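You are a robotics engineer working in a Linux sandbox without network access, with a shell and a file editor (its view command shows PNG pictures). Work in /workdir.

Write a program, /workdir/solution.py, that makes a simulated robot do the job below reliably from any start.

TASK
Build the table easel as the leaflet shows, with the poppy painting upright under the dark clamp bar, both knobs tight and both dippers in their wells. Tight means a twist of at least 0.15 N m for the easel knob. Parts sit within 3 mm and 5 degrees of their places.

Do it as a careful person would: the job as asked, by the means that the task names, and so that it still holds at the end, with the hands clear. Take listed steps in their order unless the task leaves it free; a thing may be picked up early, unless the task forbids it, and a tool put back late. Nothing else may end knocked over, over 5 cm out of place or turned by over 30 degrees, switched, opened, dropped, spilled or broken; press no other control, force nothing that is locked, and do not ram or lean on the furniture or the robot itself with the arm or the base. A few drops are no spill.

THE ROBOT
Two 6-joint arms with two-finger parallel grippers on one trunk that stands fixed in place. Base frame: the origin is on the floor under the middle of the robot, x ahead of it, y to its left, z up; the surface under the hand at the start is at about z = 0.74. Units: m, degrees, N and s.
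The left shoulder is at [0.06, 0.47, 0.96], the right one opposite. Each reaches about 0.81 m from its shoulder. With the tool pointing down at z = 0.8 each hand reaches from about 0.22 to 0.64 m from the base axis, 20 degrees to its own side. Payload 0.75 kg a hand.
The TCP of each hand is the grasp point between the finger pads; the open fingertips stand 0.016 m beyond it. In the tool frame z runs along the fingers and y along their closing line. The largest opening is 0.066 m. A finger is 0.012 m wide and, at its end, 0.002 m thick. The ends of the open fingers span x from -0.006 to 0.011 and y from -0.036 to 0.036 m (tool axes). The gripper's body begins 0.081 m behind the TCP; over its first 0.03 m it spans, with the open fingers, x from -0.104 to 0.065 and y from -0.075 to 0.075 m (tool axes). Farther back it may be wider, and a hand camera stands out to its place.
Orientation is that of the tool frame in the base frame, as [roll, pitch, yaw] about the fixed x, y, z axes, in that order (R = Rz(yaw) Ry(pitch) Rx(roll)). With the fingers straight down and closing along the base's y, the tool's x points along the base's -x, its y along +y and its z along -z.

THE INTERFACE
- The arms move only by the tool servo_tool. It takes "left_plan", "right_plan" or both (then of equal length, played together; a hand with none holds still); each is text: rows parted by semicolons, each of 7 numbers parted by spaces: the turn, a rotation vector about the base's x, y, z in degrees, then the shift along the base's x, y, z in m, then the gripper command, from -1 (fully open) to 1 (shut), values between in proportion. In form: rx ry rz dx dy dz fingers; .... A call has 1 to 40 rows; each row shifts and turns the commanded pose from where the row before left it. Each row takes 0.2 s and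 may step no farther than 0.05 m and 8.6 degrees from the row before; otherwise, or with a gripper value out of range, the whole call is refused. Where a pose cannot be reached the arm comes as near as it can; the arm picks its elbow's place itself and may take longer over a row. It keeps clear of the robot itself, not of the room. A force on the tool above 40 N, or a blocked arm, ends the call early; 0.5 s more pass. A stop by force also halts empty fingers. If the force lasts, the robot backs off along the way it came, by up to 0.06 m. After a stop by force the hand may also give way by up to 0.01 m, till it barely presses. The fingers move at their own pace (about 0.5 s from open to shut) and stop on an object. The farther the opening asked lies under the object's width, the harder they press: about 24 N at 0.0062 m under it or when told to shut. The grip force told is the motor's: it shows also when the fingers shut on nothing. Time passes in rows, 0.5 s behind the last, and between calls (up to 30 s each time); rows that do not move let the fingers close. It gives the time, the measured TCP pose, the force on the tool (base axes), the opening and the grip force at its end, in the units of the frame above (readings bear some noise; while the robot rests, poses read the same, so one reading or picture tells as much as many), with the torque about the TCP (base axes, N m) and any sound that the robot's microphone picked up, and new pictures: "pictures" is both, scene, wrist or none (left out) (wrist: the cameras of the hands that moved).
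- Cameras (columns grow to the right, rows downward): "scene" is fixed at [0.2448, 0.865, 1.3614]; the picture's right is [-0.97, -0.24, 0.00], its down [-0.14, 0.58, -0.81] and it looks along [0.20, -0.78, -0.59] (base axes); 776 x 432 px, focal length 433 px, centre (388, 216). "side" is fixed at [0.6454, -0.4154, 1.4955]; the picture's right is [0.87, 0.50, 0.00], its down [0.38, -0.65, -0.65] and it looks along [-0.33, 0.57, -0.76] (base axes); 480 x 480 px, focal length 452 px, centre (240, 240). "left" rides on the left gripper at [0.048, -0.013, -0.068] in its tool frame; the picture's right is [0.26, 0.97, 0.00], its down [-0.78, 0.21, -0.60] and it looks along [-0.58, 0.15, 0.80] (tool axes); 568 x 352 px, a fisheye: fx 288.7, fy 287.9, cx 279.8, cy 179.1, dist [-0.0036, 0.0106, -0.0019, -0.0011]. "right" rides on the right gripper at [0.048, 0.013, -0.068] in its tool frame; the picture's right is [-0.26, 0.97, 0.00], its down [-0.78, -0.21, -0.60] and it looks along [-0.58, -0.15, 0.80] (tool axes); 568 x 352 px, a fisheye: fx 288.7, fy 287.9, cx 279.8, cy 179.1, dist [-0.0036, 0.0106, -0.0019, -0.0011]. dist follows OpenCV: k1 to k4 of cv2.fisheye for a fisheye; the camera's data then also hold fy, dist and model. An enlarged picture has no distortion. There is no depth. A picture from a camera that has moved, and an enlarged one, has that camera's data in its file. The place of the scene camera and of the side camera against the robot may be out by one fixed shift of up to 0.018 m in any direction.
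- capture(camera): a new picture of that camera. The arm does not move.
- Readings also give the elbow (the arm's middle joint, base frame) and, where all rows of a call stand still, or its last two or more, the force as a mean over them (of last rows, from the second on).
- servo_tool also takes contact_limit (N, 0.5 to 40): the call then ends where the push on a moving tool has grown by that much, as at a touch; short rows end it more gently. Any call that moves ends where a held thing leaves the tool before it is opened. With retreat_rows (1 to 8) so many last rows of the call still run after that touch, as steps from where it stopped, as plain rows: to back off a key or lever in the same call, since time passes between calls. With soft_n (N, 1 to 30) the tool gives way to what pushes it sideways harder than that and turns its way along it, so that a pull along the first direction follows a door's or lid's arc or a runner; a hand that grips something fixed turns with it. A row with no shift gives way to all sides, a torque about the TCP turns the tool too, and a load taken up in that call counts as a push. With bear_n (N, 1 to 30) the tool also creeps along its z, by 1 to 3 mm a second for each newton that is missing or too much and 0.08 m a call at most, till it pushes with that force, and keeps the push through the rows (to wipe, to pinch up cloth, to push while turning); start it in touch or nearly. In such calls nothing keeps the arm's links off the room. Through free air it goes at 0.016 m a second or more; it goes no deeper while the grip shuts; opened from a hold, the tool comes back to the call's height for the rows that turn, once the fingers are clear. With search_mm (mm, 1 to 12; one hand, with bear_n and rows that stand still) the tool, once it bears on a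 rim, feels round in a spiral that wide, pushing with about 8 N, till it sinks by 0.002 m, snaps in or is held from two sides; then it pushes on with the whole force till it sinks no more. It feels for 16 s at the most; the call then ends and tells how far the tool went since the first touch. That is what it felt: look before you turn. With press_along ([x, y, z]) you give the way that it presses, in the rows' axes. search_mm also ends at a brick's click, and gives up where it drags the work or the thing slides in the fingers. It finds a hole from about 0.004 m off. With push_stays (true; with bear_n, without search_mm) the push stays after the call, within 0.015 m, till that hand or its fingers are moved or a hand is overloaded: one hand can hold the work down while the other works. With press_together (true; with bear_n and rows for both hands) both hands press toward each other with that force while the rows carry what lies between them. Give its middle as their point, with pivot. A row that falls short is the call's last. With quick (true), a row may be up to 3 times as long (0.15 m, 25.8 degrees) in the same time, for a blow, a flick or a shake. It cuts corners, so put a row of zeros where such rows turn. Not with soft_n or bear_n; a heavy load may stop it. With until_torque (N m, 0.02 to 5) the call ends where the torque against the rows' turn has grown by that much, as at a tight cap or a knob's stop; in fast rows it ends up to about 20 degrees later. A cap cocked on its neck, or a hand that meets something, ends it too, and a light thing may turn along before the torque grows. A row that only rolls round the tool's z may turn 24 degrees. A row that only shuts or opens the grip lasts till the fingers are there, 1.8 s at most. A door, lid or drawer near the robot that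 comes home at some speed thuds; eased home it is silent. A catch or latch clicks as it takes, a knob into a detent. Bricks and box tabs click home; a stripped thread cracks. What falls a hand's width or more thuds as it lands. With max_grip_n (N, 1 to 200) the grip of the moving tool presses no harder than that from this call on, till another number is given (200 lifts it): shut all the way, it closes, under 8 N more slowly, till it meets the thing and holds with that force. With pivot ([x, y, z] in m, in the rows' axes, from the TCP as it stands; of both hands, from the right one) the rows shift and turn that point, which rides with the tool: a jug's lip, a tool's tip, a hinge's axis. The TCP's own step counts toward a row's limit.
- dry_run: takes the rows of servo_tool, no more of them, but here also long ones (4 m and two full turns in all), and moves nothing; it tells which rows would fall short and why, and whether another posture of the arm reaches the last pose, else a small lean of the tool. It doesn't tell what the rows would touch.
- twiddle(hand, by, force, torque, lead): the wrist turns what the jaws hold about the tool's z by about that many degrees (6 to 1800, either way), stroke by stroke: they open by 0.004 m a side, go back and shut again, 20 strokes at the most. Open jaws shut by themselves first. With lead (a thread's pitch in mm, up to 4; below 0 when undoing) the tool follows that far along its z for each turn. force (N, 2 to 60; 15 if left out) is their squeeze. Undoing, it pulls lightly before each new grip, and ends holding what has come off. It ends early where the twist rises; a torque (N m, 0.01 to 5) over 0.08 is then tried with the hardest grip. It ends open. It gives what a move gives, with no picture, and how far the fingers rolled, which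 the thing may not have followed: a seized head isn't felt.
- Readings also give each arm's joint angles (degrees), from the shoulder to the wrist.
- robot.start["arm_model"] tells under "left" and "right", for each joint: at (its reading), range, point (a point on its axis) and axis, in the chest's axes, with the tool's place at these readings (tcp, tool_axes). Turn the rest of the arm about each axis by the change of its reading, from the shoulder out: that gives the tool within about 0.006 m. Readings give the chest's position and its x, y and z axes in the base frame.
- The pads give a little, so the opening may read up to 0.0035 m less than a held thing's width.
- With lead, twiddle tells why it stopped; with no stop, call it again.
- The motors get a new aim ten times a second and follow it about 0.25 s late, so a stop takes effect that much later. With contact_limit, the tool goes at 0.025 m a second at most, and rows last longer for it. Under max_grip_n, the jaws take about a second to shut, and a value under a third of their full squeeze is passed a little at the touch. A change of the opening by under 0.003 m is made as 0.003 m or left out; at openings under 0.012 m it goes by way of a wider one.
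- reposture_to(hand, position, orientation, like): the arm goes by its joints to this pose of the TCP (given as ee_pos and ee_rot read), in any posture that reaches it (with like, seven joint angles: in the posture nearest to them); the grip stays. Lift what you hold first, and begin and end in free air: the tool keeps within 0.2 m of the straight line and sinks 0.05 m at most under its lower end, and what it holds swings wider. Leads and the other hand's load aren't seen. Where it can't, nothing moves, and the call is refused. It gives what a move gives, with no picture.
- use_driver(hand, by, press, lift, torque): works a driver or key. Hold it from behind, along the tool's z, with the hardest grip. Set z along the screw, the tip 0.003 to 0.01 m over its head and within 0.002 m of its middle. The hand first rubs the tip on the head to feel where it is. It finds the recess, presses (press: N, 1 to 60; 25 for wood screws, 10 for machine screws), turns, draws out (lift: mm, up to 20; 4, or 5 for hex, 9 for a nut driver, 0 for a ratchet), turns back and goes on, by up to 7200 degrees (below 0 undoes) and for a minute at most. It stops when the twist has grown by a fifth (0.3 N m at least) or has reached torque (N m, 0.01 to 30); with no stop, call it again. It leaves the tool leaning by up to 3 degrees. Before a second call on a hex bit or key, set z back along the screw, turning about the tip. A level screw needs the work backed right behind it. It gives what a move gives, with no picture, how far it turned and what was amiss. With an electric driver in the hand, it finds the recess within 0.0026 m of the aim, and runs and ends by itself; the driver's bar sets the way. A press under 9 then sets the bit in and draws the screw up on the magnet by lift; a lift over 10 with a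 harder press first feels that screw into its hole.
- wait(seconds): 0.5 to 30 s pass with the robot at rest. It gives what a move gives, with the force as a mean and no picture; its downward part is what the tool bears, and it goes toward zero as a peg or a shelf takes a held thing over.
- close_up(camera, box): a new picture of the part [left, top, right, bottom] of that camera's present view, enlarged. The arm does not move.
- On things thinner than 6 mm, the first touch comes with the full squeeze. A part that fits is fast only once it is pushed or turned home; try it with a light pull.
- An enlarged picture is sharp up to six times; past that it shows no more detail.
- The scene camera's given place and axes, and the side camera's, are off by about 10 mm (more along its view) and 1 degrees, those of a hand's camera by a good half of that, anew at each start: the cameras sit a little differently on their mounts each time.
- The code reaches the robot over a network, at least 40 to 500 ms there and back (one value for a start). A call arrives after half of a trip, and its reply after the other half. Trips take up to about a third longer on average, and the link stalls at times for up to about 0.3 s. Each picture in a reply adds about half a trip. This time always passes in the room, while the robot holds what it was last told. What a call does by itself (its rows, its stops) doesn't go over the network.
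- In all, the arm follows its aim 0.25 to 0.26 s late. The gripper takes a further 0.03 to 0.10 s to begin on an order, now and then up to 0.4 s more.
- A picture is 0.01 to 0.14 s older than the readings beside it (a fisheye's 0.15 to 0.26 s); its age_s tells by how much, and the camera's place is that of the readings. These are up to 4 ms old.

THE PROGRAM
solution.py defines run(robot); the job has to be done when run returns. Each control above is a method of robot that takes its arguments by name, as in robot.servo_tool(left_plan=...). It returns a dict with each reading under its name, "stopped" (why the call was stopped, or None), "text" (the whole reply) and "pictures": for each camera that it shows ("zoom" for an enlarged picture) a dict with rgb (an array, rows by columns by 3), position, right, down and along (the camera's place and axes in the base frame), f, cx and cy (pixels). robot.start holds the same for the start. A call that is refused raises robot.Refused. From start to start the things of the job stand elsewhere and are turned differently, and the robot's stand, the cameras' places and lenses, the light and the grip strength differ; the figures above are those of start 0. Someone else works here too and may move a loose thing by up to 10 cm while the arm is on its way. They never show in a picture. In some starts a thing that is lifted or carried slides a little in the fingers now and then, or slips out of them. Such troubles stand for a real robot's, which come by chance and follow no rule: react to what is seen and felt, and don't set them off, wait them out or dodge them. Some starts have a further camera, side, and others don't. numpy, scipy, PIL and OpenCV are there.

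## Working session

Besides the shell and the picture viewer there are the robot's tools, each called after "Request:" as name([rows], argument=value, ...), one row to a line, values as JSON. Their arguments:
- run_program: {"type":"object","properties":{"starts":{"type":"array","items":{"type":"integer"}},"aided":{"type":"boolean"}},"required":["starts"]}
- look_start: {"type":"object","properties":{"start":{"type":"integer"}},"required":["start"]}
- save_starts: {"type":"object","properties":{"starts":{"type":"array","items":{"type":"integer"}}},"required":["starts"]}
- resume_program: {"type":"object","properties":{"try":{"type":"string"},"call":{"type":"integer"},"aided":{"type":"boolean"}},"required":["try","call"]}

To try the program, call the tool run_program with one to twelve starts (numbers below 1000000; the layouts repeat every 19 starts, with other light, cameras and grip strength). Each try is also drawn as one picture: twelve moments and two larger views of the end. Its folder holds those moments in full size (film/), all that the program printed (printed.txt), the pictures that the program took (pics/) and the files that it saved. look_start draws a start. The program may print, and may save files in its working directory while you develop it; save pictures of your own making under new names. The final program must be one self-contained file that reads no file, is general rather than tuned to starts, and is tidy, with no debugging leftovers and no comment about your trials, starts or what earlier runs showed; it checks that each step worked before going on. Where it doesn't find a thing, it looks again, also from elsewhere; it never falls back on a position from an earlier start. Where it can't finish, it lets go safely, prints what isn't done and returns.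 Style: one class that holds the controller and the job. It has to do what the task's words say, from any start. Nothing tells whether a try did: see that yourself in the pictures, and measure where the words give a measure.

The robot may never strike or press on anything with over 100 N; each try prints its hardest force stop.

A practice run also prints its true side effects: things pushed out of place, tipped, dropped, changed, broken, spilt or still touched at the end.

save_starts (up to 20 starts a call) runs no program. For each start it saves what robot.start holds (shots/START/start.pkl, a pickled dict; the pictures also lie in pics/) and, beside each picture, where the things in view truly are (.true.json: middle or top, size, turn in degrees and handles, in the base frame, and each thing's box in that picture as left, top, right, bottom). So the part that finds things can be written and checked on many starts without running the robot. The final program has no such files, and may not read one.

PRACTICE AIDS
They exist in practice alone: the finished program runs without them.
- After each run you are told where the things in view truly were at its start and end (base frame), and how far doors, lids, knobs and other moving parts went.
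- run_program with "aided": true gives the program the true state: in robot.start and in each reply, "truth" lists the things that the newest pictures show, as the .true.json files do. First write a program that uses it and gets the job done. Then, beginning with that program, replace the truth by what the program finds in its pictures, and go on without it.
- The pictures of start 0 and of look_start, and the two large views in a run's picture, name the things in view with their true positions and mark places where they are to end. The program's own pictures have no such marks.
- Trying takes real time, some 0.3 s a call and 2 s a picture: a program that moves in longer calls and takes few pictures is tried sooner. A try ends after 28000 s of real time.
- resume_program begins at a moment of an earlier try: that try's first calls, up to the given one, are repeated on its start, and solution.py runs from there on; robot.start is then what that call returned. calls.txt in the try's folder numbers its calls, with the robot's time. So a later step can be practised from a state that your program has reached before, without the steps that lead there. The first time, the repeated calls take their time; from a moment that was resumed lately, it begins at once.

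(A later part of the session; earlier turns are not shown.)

View /workdir/view/a.png

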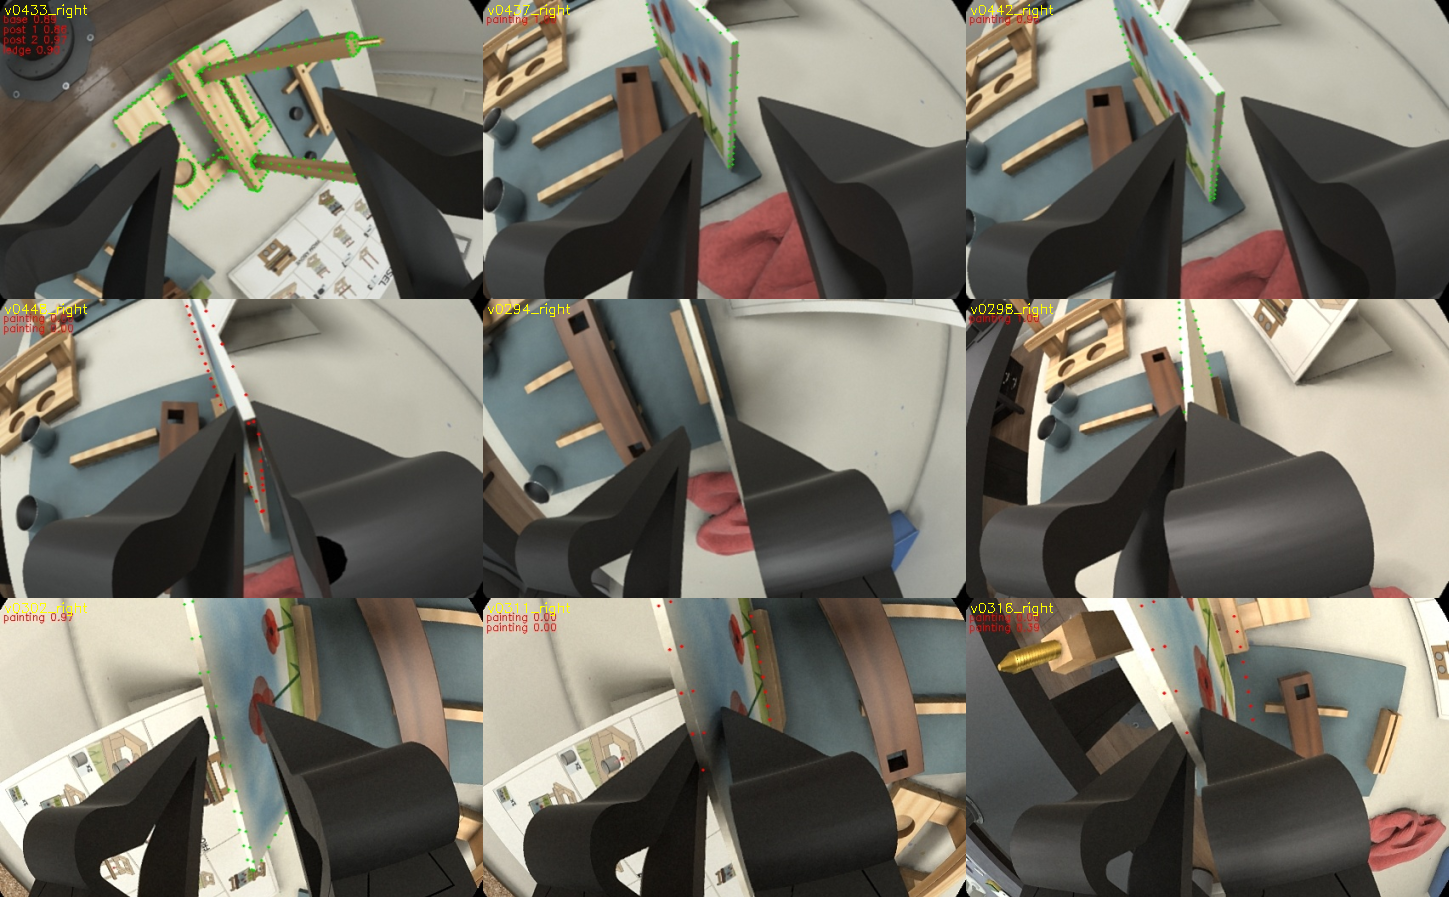

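```bash
cd /workdir; wc -l src/*.py dev/*.py; cat src/00* src/10_geometry.py src/20_shapes.py 2>/dev/null
```

```text
   162 src/10_geometry.py
   174 src/20_shapes.py
   109 src/30_vision.py
    59 src/35_parts.py
    45 src/40_head.py
   161 src/50_belief.py
    54 src/55_looking.py
   172 src/60_motion.py
   185 src/65_planning.py
    99 src/70_handling.py
   183 src/80_fitting.py
    89 src/90_job.py
    91 dev/aid.py
    88 dev/aided.py
    58 dev/bot.py
    32 dev/cal1.py
    23 dev/cal2.py
    29 dev/cal3.py
    20 dev/cal4.py
  1492 dev/easel.py
    49 dev/exp.py
    10 dev/fr.py
    10 dev/fr2.py
     5 dev/fr3.py
    31 dev/fr4.py
    28 dev/geo.py
    17 dev/geo2.py
    19 dev/geo3.py
    52 dev/kin.py
    46 dev/lab.py
    18 dev/lay.py
    13 dev/layouts.py
    34 dev/reach.py
    36 dev/shapefit.py
    30 dev/shapes.py
    29 dev/shapes_p.py
    28 dev/site1.py
    17 dev/site2.py
    18 dev/t1.py
    16 dev/t2.py
     9 dev/t3.py
    11 dev/tv.py
   165 dev/vision.py
  4016 total
"""Builds the table easel: posts, ledge, painting, clamp bar, head rail, knobs and dippers.

Lengths are in millimetres and angles in degrees; a pose is a 4 x 4 matrix. A Kalman filter holds
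the poses of the parts and the errors of the arms and cameras. It is fed by laying the edges of the
parts' models on those in the pictures. Grips and paths are planned against the same models.
"""
from itertools import islice, product
from types import SimpleNamespace as Record

import cv2
import numpy as np
from scipy.ndimage import gaussian_filter1d
from scipy.spatial.transform import Rotation

DEG = np.pi / 180
X, Y, Z = np.eye(3)


# ---------------------------------------------------------------- poses

def unit(v):
    return v / (np.linalg.norm(v, axis=-1, keepdims=True) + 1e-12)


def pose(rotation, place):
    T = np.zeros(np.broadcast_shapes(np.shape(rotation)[:-2], np.shape(place)[:-1]) + (4, 4))
    T[..., :3, :3], T[..., :3, 3], T[..., 3, 3] = rotation, place, 1
    return T


def shift(x=0., y=0., z=0.):
    return pose(np.eye(3), np.stack(np.broadcast_arrays(x, y, z), -1))


def turn(axis, degrees):
    angle = np.asarray(degrees)[..., None, None] * DEG
    K = np.cross(np.eye(3), axis)
    return pose(np.eye(3) + np.sin(angle) * K + (1 - np.cos(angle)) * (K @ K), np.zeros(3))


def inverse(T):
    back = np.swapaxes(T[..., :3, :3], -1, -2)
    return pose(back, -(back @ T[..., :3, 3:])[..., 0])


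def apply(T, points):
    return np.asarray(points) @ np.swapaxes(T[..., :3, :3], -1, -2) + (T[..., None, :3, 3] if T.ndim > 2 else T[:3, 3])


def twist(change):
    """The pose for a rotation vector (degrees) and a shift."""
    return pose(cv2.Rodrigues(np.asarray(change[:3], float) * DEG)[0], change[3:])


def untwist(T):
    return np.r_[Rotation.from_matrix(T[:3, :3]).as_rotvec(degrees=True), T[:3, 3]]


def step_between(A, B):
    """The turn and the shift, in base axes, that lead from pose A to pose B."""
    return untwist(pose(B[:3, :3] @ A[:3, :3].T, B[:3, 3] - A[:3, 3]))


def blend(A, B, share):
    step = step_between(A, B) * share
    return pose(twist(step)[:3, :3] @ A[:3, :3], A[:3, 3] + step[3:])


def adjoint(T):
    """Takes a small twist from the frame T into the frame that T is given in."""
    R = T[:3, :3]
    return np.block([[R, np.zeros((3, 3))], [np.cross(np.eye(3), T[:3, 3]) @ R * DEG, R]])


def spread(turning=0., shifting=0., pivot=(0, 0, 0)):
    """The covariance of a pose that may be off by so much about and along its axes."""
    A = adjoint(shift(*pivot))
    return A @ np.diag(np.r_[np.broadcast_to(turning, 3), np.broadcast_to(shifting, 3)] ** 2.) @ A.T


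def heading(direction):
    return np.arctan2(direction[..., 1], direction[..., 0]) / DEG


def wrap(degrees):
    return (degrees + 180) % 360 - 180


def grid(*axes):
    return [a.ravel() for a in np.meshgrid(*axes, indexing='ij')]


# ---------------------------------------------------------------- arms

HANDS = ('left', 'right')
OTHER = {'left': 'right', 'right': 'left'}
SENSE = {'left': np.array([-1, 1, 1, -1, 1, -1]), 'right': np.ones(6)}
SHOULDER = {'left': shift(60, 470, 960), 'right': shift(60, -470, 960)}
ELBOW_OFFSET, UPPER_ARM, FOREARM, HAND_LENGTH = 60., 300., 300., 199.7
JOINT_LOW = np.array([-90, -70, 20, -171, 12, -171])
JOINT_HIGH = np.array([90, 66, 150, 171, 122, 171])
PARKED = np.array([5., -25, 95, 0, 90, 0])
FULL_OPENING = 66.


def links(hand, q):
    """The poses, from the shoulder, of the upper arm, the forearm, the wrist and the tool."""
    q = np.moveaxis(q * SENSE[hand], -1, 0)
    upper = turn(Z, q[0]) @ turn(Y, q[1])
    fore = upper @ shift(ELBOW_OFFSET, 0, UPPER_ARM) @ turn(Y, q[2])
    wrist = fore @ shift(z=FOREARM) @ turn(Z, q[3]) @ turn(Y, q[4])
    return upper, fore, wrist, wrist @ turn(Z, q[5]) @ shift(z=HAND_LENGTH)


def joint_twists(hand, q):
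    """Columns: the twist, in the shoulder's frame, for one degree of each joint."""
    upper, fore, wrist, _ = links(hand, q)
    axes = np.array([Z, upper[:3, 1], fore[:3, 1], fore[:3, 2], wrist[:3, 1], wrist[:3, 2]]) * SENSE[hand][:, None]
    points = np.array([link[:3, 3] for link in (upper, upper, fore, wrist, wrist, wrist)])
    return np.c_[axes, np.cross(points, axes) * DEG].T


def solve_arm(hand, T):
    """The joint angles for tool poses given from the shoulder, and how far the arm stays from being stretched."""
    wrist = T[..., :3, 3] - HAND_LENGTH * T[..., :3, 2]
    upper, distance = np.hypot(ELBOW_OFFSET, UPPER_ARM), np.linalg.norm(wrist, axis=-1)
    bend = np.arccos(np.clip((distance ** 2 - upper ** 2 - FOREARM ** 2) / (2 * upper * FOREARM), -1, 1))
    pitch = np.arccos(wrist[..., 2] / distance) - np.arctan2(FOREARM * np.sin(bend), upper + FOREARM * np.cos(bend))
    crook = np.arctan2(ELBOW_OFFSET, UPPER_ARM)
    W = turn(Y, -(pitch + bend) / DEG) @ turn(Z, -heading(wrist)) @ T
    q = np.stack([heading(wrist) * DEG, pitch - crook, bend + crook, np.arctan2(W[..., 1, 2], W[..., 0, 2]),
                  np.arccos(np.clip(W[..., 2, 2], -1, 1)), np.arctan2(W[..., 2, 1], -W[..., 2, 0])], -1)
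    return q / DEG * SENSE[hand], upper + FOREARM - distance


def joint_room(q):
    """Degrees left before a joint meets its limit, the wrist straightens or the gripper meets the forearm."""
    folded = JOINT_HIGH[4] + 30 * np.minimum(np.cos(q[..., 5] * DEG), 0) - q[..., 4]
    return np.minimum(np.minimum(q - JOINT_LOW, JOINT_HIGH - q).min(-1), folded)


def dead_band(hand, q):
    """How far the aim of each joint must lie from it before friction lets it move back, and forth."""
    reach = np.hypot(*links(hand, q)[2][:2, 3])
    return -np.array([.15, .7 + .0026 * reach, .7, .12, .35, .1]), np.array([.15, 0, .1, .12, .1, .1])


def read_pose(reply, hand):
    rotation = Rotation.from_euler('xyz', reply[hand + '_ee_rot'], degrees=True).as_matrix()
    return pose(rotation, np.multiply(reply[hand + '_ee_pos'], 1000))


def read_joints(reply, hand):
    """The joint angles of a reply, refined by its tool pose."""
    q = np.delete(np.array(reply[hand + '_joint angles'], float), 2)
    tool = links(hand, q)[3]
    weight = np.array([1, 1, 1, .5, .5, .5])
    J = adjoint(inverse(tool)) @ joint_twists(hand, q) * weight[:, None]
    miss = untwist(inverse(SHOULDER[hand] @ tool) @ read_pose(reply, hand)) * weight
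    return q + np.linalg.solve(J.T @ J + np.eye(6), J.T @ miss)


# ---------------------------------------------------------------- models of the things

ANY, WOOD, BOARD, BLACK = range(4)
TABLE_HEIGHT = 740.
BOARD_TOP, RACK_TOP = 9., 25.
POST_X, POST_LENGTH, STUD_TIP, SOCKET_DEPTH = 75., 240., 263., 36.
MAST = shift(0, 12.4, 63.1) @ turn(X, -10)    # between the sockets' mouths, z along the posts
WELLS = shift([-35, 35], -74.2, 10)
LEDGE_THICKNESS, PAINTING_HEIGHT, HEAD_THICKNESS = 14., 150., 14.
UNDERSIDE = [(0, k) for k in range(4)]
TOPSIDE = [(1, k) for k in range(4)]


def rectangle(x0, x1, y0, y1, z):
    return np.array([[x0, y0, z], [x1, y0, z], [x1, y1, z], [x0, y1, z]], float)


def square(half, z, x=0):
    return rectangle(x - half, x + half, -half, half, z)


def piece(solids=(), edges=(), tubes=()):
    """Solids have eight corners; an edge has two ends, the normals of its two faces, a bevel and a material."""
    return Record(solids=list(solids), edges=list(edges), tubes=list(tubes))


def joined(pieces):
    return piece(*(sum((getattr(p, key) for p in pieces), []) for key in ('solids', 'edges', 'tubes')))


def placed(part, T):
    R = T[:3, :3]
    return piece([apply(T, s) for s in part.solids],
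                 [(apply(T, a), apply(T, b), R @ m, R @ n, *rest) for a, b, m, n, *rest in part.edges])


def prism(rings, material=WOOD, bevel=0., skip=()):
    """A body through level rectangles. Skip names edges to leave out: (ring, side), or a corner."""
    rings = np.array(rings)
    after = np.roll(rings, -1, 1)
    sides = unit(np.cross(after[:-1] - rings[:-1], rings[1:] - rings[:-1]))
    faces = np.concatenate([[[-Z] * 4], sides, [[Z] * 4]])
    edges = [(rings[i, k], after[i, k], faces[i, k], faces[i + 1, k], bevel, material)
             for i, k in product(range(len(rings)), range(4)) if (i, k) not in skip]
    edges += [(rings[i, k], rings[i + 1, k], sides[i, k - 1], sides[i, k], bevel, material)
              for i, k in product(range(len(sides)), range(4)) if k not in skip]
    return piece(np.concatenate([rings[:-1], rings[1:]], 1), edges)


def block(x0, x1, y0, y1, z0, z1, material=WOOD, bevel=1., skip=()):
    return prism([rectangle(x0, x1, y0, y1, z0), rectangle(x0, x1, y0, y1, z1)], material, bevel, skip)


def bulk(*extent):
    return piece(block(*extent).solids)


def mouth(ring):
    return piece(edges=[(a, b, Z, unit(np.cross(Z, b - a)), 0., WOOD) for a, b in zip(ring, np.roll(ring, -1, 0))])


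def hoop(centre, radius, up, outward, material=WOOD, count=24):
    axes = turn(Z, np.arange(count) * 360 / count)[:, :3, :3]
    return piece(edges=[(centre + radius * R[:, 0] - .01 * R[:, 1], centre + radius * R[:, 0] + .01 * R[:, 1],
                         up * Z, outward * R[:, 0], 0., material) for R in axes])


def tube(radius, z0, z1, material):
    half = (radius - .2) / np.sqrt(2)
    core = np.r_[square(half, z0), square(half, z1)]
    return piece([core, apply(turn(Z, 45), core)], tubes=[(radius, z0, z1, material)])


def finger(side):
    def ring(x0, x1, y0, y1, z):
        return rectangle(x0, x1, *sorted([side * y0, side * y1]), z)
    return [prism([ring(-19.1, 18.5, 5, 23.9, -34), ring(-1.45, 8.5, 0, 1.6, 16)], BLACK, skip=UNDERSIDE),
            piece([np.r_[ring(-31, 32, 5, 26, -48), ring(-22, 21, 4, 23, -34.5)],
                   np.r_[ring(-31, 32, 5, 26, -74), ring(-31, 32, 5, 26, -48)]])]


def palm(side):
    return [bulk(-35, 35, -77, 77, -103, -74), bulk(-35, 20, -22, 22, -142, -103), bulk(-116, -35, -23, 23, -142, -98),
            bulk(20, 70, 13 * side - 14, 13 * side + 14, -103, -69), bulk(-30, 30, -30, 30, -225, -142)]


def easel_base():
    parts = [block(-91, 91, -105, -44.2, 2, 22, bevel=0),
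             block(-59, 59, 71.7, 97.8, 2, 17.5, skip=[(0, 1), (0, 3), (1, 1), (1, 3), 0, 1, 2, 3])]
    for side, well in zip((-1, 1), WELLS):
        socket = joined([block(-15.6, 15.6, -15.6, 15.6, -50, 0), mouth(square(8.15, 0))])
        parts += [block(POST_X * side - 16, POST_X * side + 16, -44.2, 104.6, 2, 22, skip=[(0, 0), (1, 0), 0, 1]),
                  hoop(np.r_[well[:2, 3], 22], 21.55, 1, -1), placed(socket, MAST @ shift(POST_X * side))]
    return parts


def model(pieces):
    """Joins the pieces and spreads sample points over their edges."""
    whole, samples = joined(pieces), []
    for a, b, m, n, bevel, material in whole.edges:
        length = np.linalg.norm(b - a)
        count = int(np.clip(np.sqrt(length), 1, 24))
        samples += [np.r_[a + (b - a) * (k + .75) / (count + .5), (b - a) / length, m, n, bevel, material]
                    for k in range(count)]
    return Record(samples=np.reshape(samples, (-1, 14)), tubes=whole.tubes, solids=np.array(whole.solids))


SLAB = block(-120, 120, -160, 160, 2, BOARD_TOP, BOARD)
MODELS = {kind: model(pieces) for kind, pieces in {
    'base': easel_base(),
    'post': [prism([square(6, 0), square(8, 4), square(8, 235), square(5.5, POST_LENGTH)]), tube(3, 241, 257, ANY)],
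    'ledge': [block(-110, 110, -30, 16.2, 0, LEDGE_THICKNESS, skip=[(1, 0)]),
              block(-110, 110, -30, -16.2, LEDGE_THICKNESS, 21.8, skip=UNDERSIDE),
              mouth(square(8.7, LEDGE_THICKNESS, -POST_X)), mouth(square(8.7, LEDGE_THICKNESS, POST_X))],
    'painting': [block(-100, 100, -2, 2, 0, PAINTING_HEIGHT, ANY, 0)],
    'clamp bar': [block(-95, 95, -24, 16.2, 0, 19.8), block(-25, 25, -24, -16, -7, 0, skip=TOPSIDE),
                  mouth(square(8.7, 19.8, -POST_X)), mouth(square(8.7, 19.8, POST_X))],
    'head rail': [block(-92, 92, -12, 12, 0, HEAD_THICKNESS)]
    + [hoop(np.array([x, 0, HEAD_THICKNESS]), 3.75, 1, -1, count=12) for x in (-POST_X, POST_X)],
    'knob': [tube(13.8, 1.7, 17.2, BLACK), hoop(1.7 * Z, 13.8, -1, 1, BLACK), hoop(17.2 * Z, 13.8, 1, 1, BLACK)],
    'dipper': [tube(20, 0, 38, ANY), hoop(0 * Z, 20, -1, 1, ANY), hoop(39.5 * Z, 21, 1, 1, ANY)],
    'left board': [SLAB] + [block(-110, 49, y - 5.2, y + 5.2, BOARD_TOP, 25.2, skip=UNDERSIDE) for y in (-60, 60)],
    'right board': [SLAB, block(-50, 50, 122.6, 147.4, BOARD_TOP, 39, skip=UNDERSIDE)]
    + [block(x - 5.2, x + 5.2, -65.2, 59.6, BOARD_TOP, 25.2, skip=UNDERSIDE) for x in (-40, 40)],
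    'finger+': finger(1), 'finger-': finger(-1), 'left palm': palm(-1), 'right palm': palm(1),
    'upper arm': [bulk(-30, 30, -35, 35, -30, UPPER_ARM + 25), bulk(-30, 90, -35, 35, UPPER_ARM - 30, UPPER_ARM + 30)],
    'forearm': [bulk(-25, 25, -35, 35, -25, FOREARM + 20)],
}.items()}


# ---------------------------------------------------------------- solids

FACES = np.array([[0, 3, 2, 1], [4, 5, 6, 7], [0, 1, 5, 4], [1, 2, 6, 5], [2, 3, 7, 6], [3, 0, 4, 7]])
EDGES = np.array([[0, 1], [1, 2], [0, 4], [2, 6]])


def carried(T, solids):
    """The solids at one pose or at many."""
    return apply(T, solids.reshape(-1, 3)).reshape(T.shape[:-2] + solids.shape)


def face_normals(solids):
    corners = solids[:, FACES]
    return unit(np.cross(corners[:, :, 2] - corners[:, :, 0], corners[:, :, 3] - corners[:, :, 1]))


def hidden(points, eye, solids):
    """Which points a solid hides from the eye. One that the eye lies in or on hides nothing."""
    normals = face_normals(solids)
    levels = (normals * solids[:, FACES[:, 0]]).sum(-1)
    near = (points @ normals.reshape(-1, 3).T).reshape(len(points), -1, 6) - levels
    far = normals @ eye - levels
    share = near / np.where(np.abs(near - far) < 1e-9, 1e-9, near - far)
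    enter = np.where(near > 0, np.where(far > 0, 2, share), 0).max(-1)
    leave = np.where((near <= 0) & (far > 0), share, 1).min(-1)
    return ((enter < leave) & (far.max(-1) > 12)).any(-1)


def clearance(moving, fixed, enough=30.):
    """For each set of moving solids, their least gap to the fixed ones; below zero where they overlap."""
    low, high = moving.min(2)[:, :, None], moving.max(2)[:, :, None]
    apart = np.maximum(fixed.min(1) - high, low - fixed.max(1)).max(-1)
    gaps, pairs = np.full(len(moving), enough), np.argwhere(apart < enough)
    for start in range(0, len(pairs), 2000):
        case, i, j = pairs[start:start + 2000].T
        A, B = moving[case, i], fixed[j]
        a, b = (S[:, EDGES[:, 1]] - S[:, EDGES[:, 0]] for S in (A, B))
        axes = np.concatenate([face_normals(A), face_normals(B), unit(np.cross(a[:, :, None], b[:, None])).reshape(-1, 16, 3)], 1)
        a, b = A @ axes.transpose(0, 2, 1), B @ axes.transpose(0, 2, 1)
        gap = np.maximum(a.min(1) - b.max(1), b.min(1) - a.max(1))
        np.minimum.at(gaps, case, np.where(np.abs(axes).sum(-1) > .9, gap, -np.inf).max(1))
    return gaps
```

```bash
cd /workdir; cat src/30_vision.py src/35_parts.py src/40_head.py
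```

```text
# ---------------------------------------------------------------- pictures

def camera_pose(picture):
    return pose(np.c_[picture['right'], picture['down'], picture['along']], np.multiply(picture['position'], 1000))


def pixels(picture, points):
    """Where points given in the camera's frame show in the picture."""
    if picture.get('model') == 'fisheye':
        radius = np.hypot(points[..., :1], points[..., 1:2]) + 1e-9
        angle = np.arctan2(radius, points[..., 2:])
        bent = angle * np.polyval([*picture['dist'][::-1], 1], angle ** 2)
        return points[..., :2] * bent / radius * [picture['f'], picture['fy']] + [picture['cx'], picture['cy']]
    return points[..., :2] / np.maximum(points[..., 2:], 1e-3) * picture['f'] + [picture['cx'], picture['cy']]


def in_frame(picture, points, border=4):
    uv = pixels(picture, points)
    return (points[..., 2] > 10) & np.all((uv > border) & (uv < np.subtract(picture['rgb'].shape[1::-1], border)), -1)


def colours(picture):
    """Log brightness, red over blue and red over green."""
    logs = np.log(picture['rgb'].astype(np.float32) + 20)
    return np.dstack([logs.mean(2), logs[..., 0] - logs[..., 2], logs[..., 0] - logs[..., 1]])


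def table_tint(picture):
    """The colour cast of the pale surfaces, which is mostly that of the table."""
    tones = colours(picture)[::3, ::3].reshape(-1, 3)
    tones = tones[picture['rgb'][::3, ::3].max(2).ravel() < 250]
    pale = tones[tones[:, 0] > np.percentile(tones[:, 0], 90) - .25]
    return np.float32([0, *np.median(pale[:, 1:], 0)])


def ramp(value, zero, one):
    return np.clip((value - zero) / (one - zero), 0, 1)


def likeness(tones):
    """How much the tones look like each material."""
    light, warmth = tones[..., 0], tones[..., 1]
    return np.stack([np.ones_like(light), ramp(warmth, .06, .22), ramp(warmth, 0, -.08),
                     ramp(light, 5, 4.5) * ramp(warmth, .25, .12)])


def outline(body, picture, eye, blockers):
    """The model's edge points that the picture shows. The eye's pose and the blockers are in the model's frame."""
    points, along, m, n, bevel, material = np.split(body.samples, [3, 6, 9, 12, 13], 1)
    ray = unit(eye[:3, 3] - points)
    least, most = np.sort([(m * ray).sum(1), (n * ray).sum(1)], 0)
    outward = unit(np.cross(along, ray))
    outward *= np.where((outward * (m + n)).sum(1, keepdims=True) < 0, -1, 1)
    rim = (least <= 0)[:, None]
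    rows = np.c_[points + bevel * (np.where(rim, outward, unit(m + n)) - m - n), points + .4 * unit(m + n),
                 along, outward, rim, material]
    rows = rows[(most > .02) & (rim[:, 0] | (least > .12)) & (np.abs((along * ray).sum(1)) < .97)]
    for radius, z0, z1, material in body.tubes:
        distance = np.hypot(*eye[:2, 3])
        if distance > max(2 * radius, .2 * abs(eye[2, 3])):
            sides = turn(Z, heading(eye[:3, 3]) + np.array([1, -1]) * np.arccos(radius / distance) / DEG)[:, :3, 0]
            rows = np.r_[rows, [np.r_[radius * side + z * Z, (radius + .4) * side + z * Z, Z, side, 1, material]
                                for side, z in product(sides, np.linspace(z0 + 1, z1 - 1, 6))]]
    rows = rows[in_frame(picture, apply(inverse(eye), rows[:, :3]))]
    if len(rows):
        rows = rows[~hidden(rows[:, 3:6], eye[:3, 3], blockers)]
    seen = apply(inverse(eye), rows[:, :3])
    uv = pixels(picture, seen)
    slope = np.stack([(pixels(picture, seen + .01 * axis) - uv) / .01 for axis in eye[:3, :3]], 2)
    tangent = unit(np.einsum('nij,nj->ni', slope, rows[:, 6:9]))
    normal = tangent[:, ::-1] * [1, -1]
    normal *= np.where(np.einsum('ni,nij,nj->n', normal, slope, rows[:, 9:12]) < 0, -1, 1)[:, None]
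    gradient = np.einsum('ni,nij->nj', normal, slope)
    return Record(uv=uv, tangent=tangent, normal=normal, scale=np.linalg.norm(gradient, axis=1), rim=rows[:, 12] > 0,
                  material=rows[:, 13].astype(int), slopes=np.c_[np.cross(rows[:, :3], gradient) * DEG, gradient])


def edges_across(tones, line, reach):
    """The offsets (pixels) and strengths of the five best edges across each point of an outline."""
    steps = np.arange(-reach - 4, reach + 5)
    uv = (line.uv[:, None] + steps[:, None] * line.normal[:, None] - .5).astype(np.float32)
    tangent = line.tangent[:, None].astype(np.float32)
    strips = np.mean([cv2.remap(tones, uv + k * tangent, None, cv2.INTER_LINEAR, borderMode=cv2.BORDER_REPLICATE)
                      for k in (-2.5, -1.2, 0, 1.2, 2.5)], 0)
    change = np.sqrt(gaussian_filter1d(strips, .9, axis=1, order=1, mode='nearest') ** 2 @ [1, 2, 2])
    like = likeness(strips)[line.material, np.arange(len(uv))]
    inside, outside = np.maximum(like[:, :-6], like[:, 1:-5]), np.maximum(like[:, 6:], like[:, 5:-1])
    fitting = np.where(line.rim[:, None], inside, np.minimum(inside, outside))
    before, peak, after = change[:, 2:-4], change[:, 3:-3], change[:, 4:-2]
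    strength = np.where((peak > before) & (peak >= after), peak ** 2 / (peak ** 2 + .03 ** 2) * (.1 + .9 * fitting), 0)
    offset = steps[3:-3] + np.clip(.5 * (before - after) / np.minimum(before - 2 * peak + after, -1e-9), -1, 1)
    best = np.argsort(-strength * np.exp(-.5 * (steps[3:-3] / steps[-1]) ** 2), axis=1)[:, :5]
    return np.take_along_axis(offset, best, 1), np.take_along_axis(strength, best, 1)


def pull_onto_edges(slopes, scale, offset, strength, guess, tries, widths):
    """Moves each try (in standard deviations, from the guess) onto the edges and gives the best."""
    noise = ((.4 * scale) ** 2 + .6) * max(1, len(scale) / 40)
    for width in widths:
        miss = offset - ((tries - guess) @ slopes.T)[..., None]
        weight = strength * np.exp(-.5 * (miss / np.maximum(width * scale, .8)[:, None]) ** 2)
        total = weight.sum(2) + .15
        stiffness = (slopes.T * (weight.sum(2) / total / noise)[:, None]) @ slopes + np.eye(6)
        pull = ((weight * miss).sum(2) / total / noise) @ slopes - tries
        tries = tries + np.linalg.solve(stiffness, pull[..., None])[..., 0]
    best = np.argmax(np.log(total).sum(1) - (tries ** 2).sum(1))
    return tries[best], np.linalg.inv(stiffness[best]), weight[best].max(1) > .2


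# ---------------------------------------------------------------- how each part is held and where it goes

def pinches(width, cost, x=0., y=0., z=0., facing=(0, 180), tilt=0., depth=12.):
    """Tool poses in a part's frame, for all combinations of the values. The fingertips reach depth past the
    point and close along the y axis, turned by facing about z; the tool leans by tilt about the closing line."""
    x, y, z, facing, tilt, depth = grid(*map(np.atleast_1d, (x, y, z, facing, tilt, depth)))
    poses = shift(x, y, z) @ turn(Z, facing) @ turn(Y, tilt) @ turn(X, 180) @ shift(-3, 0, depth - 16)
    return Record(poses=poses, widths=np.full(len(x), float(width)), costs=cost(Record(x=x, y=y, z=z, tilt=abs(tilt))) + 0 * x)


def part(*grips, twins=(0,), entry=0., skews=(0,)):
    """Twins are the turns about z that leave a part the same. Entry is the height over its seat at which it starts
    to engage. Skews are the angles by which the fingers may be out of square with it when they take it."""
    return Record(**{key: np.concatenate([getattr(g, key) for g in grips]) for key in ('poses', 'widths', 'costs')},
                  twins=turn(Z, twins), entry=entry, skews=skews)


def skewed(degrees):
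    return shift(z=10) @ turn(X, degrees) @ shift(z=-10)


AROUND = np.arange(24) * 15
LEANS = np.arange(-60, 61, 10)
STUD_START = POST_LENGTH - SOCKET_DEPTH
STUD_END = STUD_TIP - SOCKET_DEPTH
CLAMP_LEVEL = LEDGE_THICKNESS + PAINTING_HEIGHT

PARTS = {
    'base': part(pinches(32, lambda g: g.tilt / 100, x=[-POST_X, POST_X], y=-24, z=14, facing=[90, 270], tilt=LEANS, depth=8),
                 pinches(60.8, lambda g: g.tilt / 100, y=-74.6, z=14, tilt=LEANS, depth=8)),
    'post': part(pinches(16, lambda g: abs(g.z - 125) / 100, z=[100, 125, 150, 175], facing=0,
                         tilt=[sign * t for sign in (1, -1) for t in range(40, 121, 10)], depth=10),
                 twins=(0, 90, 180, 270), entry=SOCKET_DEPTH),
    'ledge': part(pinches(46.2, lambda g: abs(g.x) / 200, x=[-102, -92, -50, -25, 0, 25, 50, 92, 102], y=-6.9, z=8, tilt=LEANS, depth=8),
                  entry=STUD_END),
    'painting': part(pinches(4, lambda g: abs(g.x) / 150, x=np.arange(-45, 46, 15), z=140, tilt=LEANS, depth=10),
                     *(pinches(4, lambda g: .4, x=96 * side, z=[80, 110, 140], facing=facing, depth=7,
                               tilt=np.arange(30, 111, 10) * side * (1 if facing == 0 else -1))
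                       for side, facing in product((1, -1), (0, 180))), entry=10, skews=(0, -10, 10, -18, 18, -26, 26)),
    'clamp bar': part(pinches(40.2, lambda g: abs(g.x) / 200 + (g.z - 11) / 20, x=np.arange(-84, 85, 21), y=-3.9, z=[11, 17], tilt=LEANS, depth=8),
                      entry=STUD_END - CLAMP_LEVEL, skews=(0, -10, 10, -20, 20)),
    'head rail': part(pinches(24, lambda g: abs(g.x) / 200, x=np.arange(-80, 81, 20), z=8, facing=0, tilt=LEANS, depth=6),
                      twins=(0, 180), entry=STUD_END - STUD_START),
    'knob': part(pinches(27.6, lambda g: g.tilt / 80, z=15, facing=0, tilt=LEANS, depth=11.5),
                 twins=AROUND, entry=STUD_END - STUD_START - HEAD_THICKNESS),
    'dipper': part(pinches(40, lambda g: g.tilt / 100, z=30, facing=0, tilt=LEANS, depth=9), twins=AROUND, entry=12),
}
SEATS = {
    'post': MAST @ shift([POST_X, -POST_X], 0, -SOCKET_DEPTH),
    'ledge': MAST[None],
    'painting': MAST @ shift(0, [-11.5], LEDGE_THICKNESS),
    'clamp bar': MAST @ shift(z=[CLAMP_LEVEL]),
    'head rail': MAST @ shift(z=[STUD_START]),
    'knob': MAST @ shift([POST_X, -POST_X], 0, STUD_START + HEAD_THICKNESS),
    'dipper': WELLS,
}
HOSTS = {kind: 'base' if kind in ('post', 'dipper') else 'mast' for kind in SEATS}


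# ---------------------------------------------------------------- the job

VIEW_NOISE = spread(.05, .1)
DRIFT = spread(.12, .4)
FITS = .6
MAST_PLAY = spread([.6, .4, .4], .2, MAST[:3, 3])
NUDGED, SHOVED = spread([0, 0, .8], [2, 2, 0]), spread([0, 0, 4], [10, 10, 0])
BACK_OFF, LIFT, HOVER, GAP = 50., 45., 18., 10.
HANDOVER_COST = 1.3
THREAD_RISE, THREAD_TURN, TIGHT = 6., 2160., .2


def require(condition, complaint):
    if not condition:
        raise RuntimeError(complaint)


class EaselBuilder:
    """Holds what is believed about the scene, the control of the arms and the steps of the job."""

    def __init__(self, robot):
        self.robot = robot
        self.random = np.random.default_rng(0)
        self.frames, self.covariance = {}, np.zeros((0, 0))
        self.lost, self.turned = set(), {}
        self.arms, self.lenses, self.tints = {}, dict(robot.start['pictures']), {}
        self.keep_out = np.concatenate([bulk(-300, 170, -900, 900, 0, 880).solids, bulk(170, 1100, -1200, 900, 0, TABLE_HEIGHT).solids])
        self.add('table', None, shift(z=TABLE_HEIGHT), spread([.1, .1, 0], [0, 0, 2]))
        for hand in HANDS:
            start = read_pose(robot.start, hand)
            read = read_joints(robot.start, hand)
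            self.arms[hand] = Record(offsets=np.zeros(6), read=read, aim=read + dead_band(hand, read)[0], load=None,
                                     width=0., opening=FULL_OPENING, asked=FULL_OPENING)
            self.add(hand + ' shoulder', None, SHOULDER[hand], spread(.4, 5))
            self.add(hand + ' flange', hand + ' shoulder', np.eye(4), spread(1.2, 2.5))
            self.add(hand + ' drift', hand + ' flange', np.eye(4), DRIFT)
            self.add(hand, hand + ' drift', np.eye(4), spread(.3, 1), hand + ' palm')
            self.add(hand + ' camera', hand, inverse(start) @ camera_pose(self.lenses[hand]), spread(.5, 4))
            for finger_name in ('finger+', 'finger-'):
                self.add(f'{hand} {finger_name}', hand, np.eye(4), spread(0, [0, .2, 0]), finger_name)
        self.fixed_cameras = [name for name in self.lenses if name not in HANDS]
        for name in self.fixed_cameras:
            self.add(name + ' camera', None, camera_pose(self.lenses[name]), spread(.8, [12, 12, 18]))
        self.note(robot.start)
```

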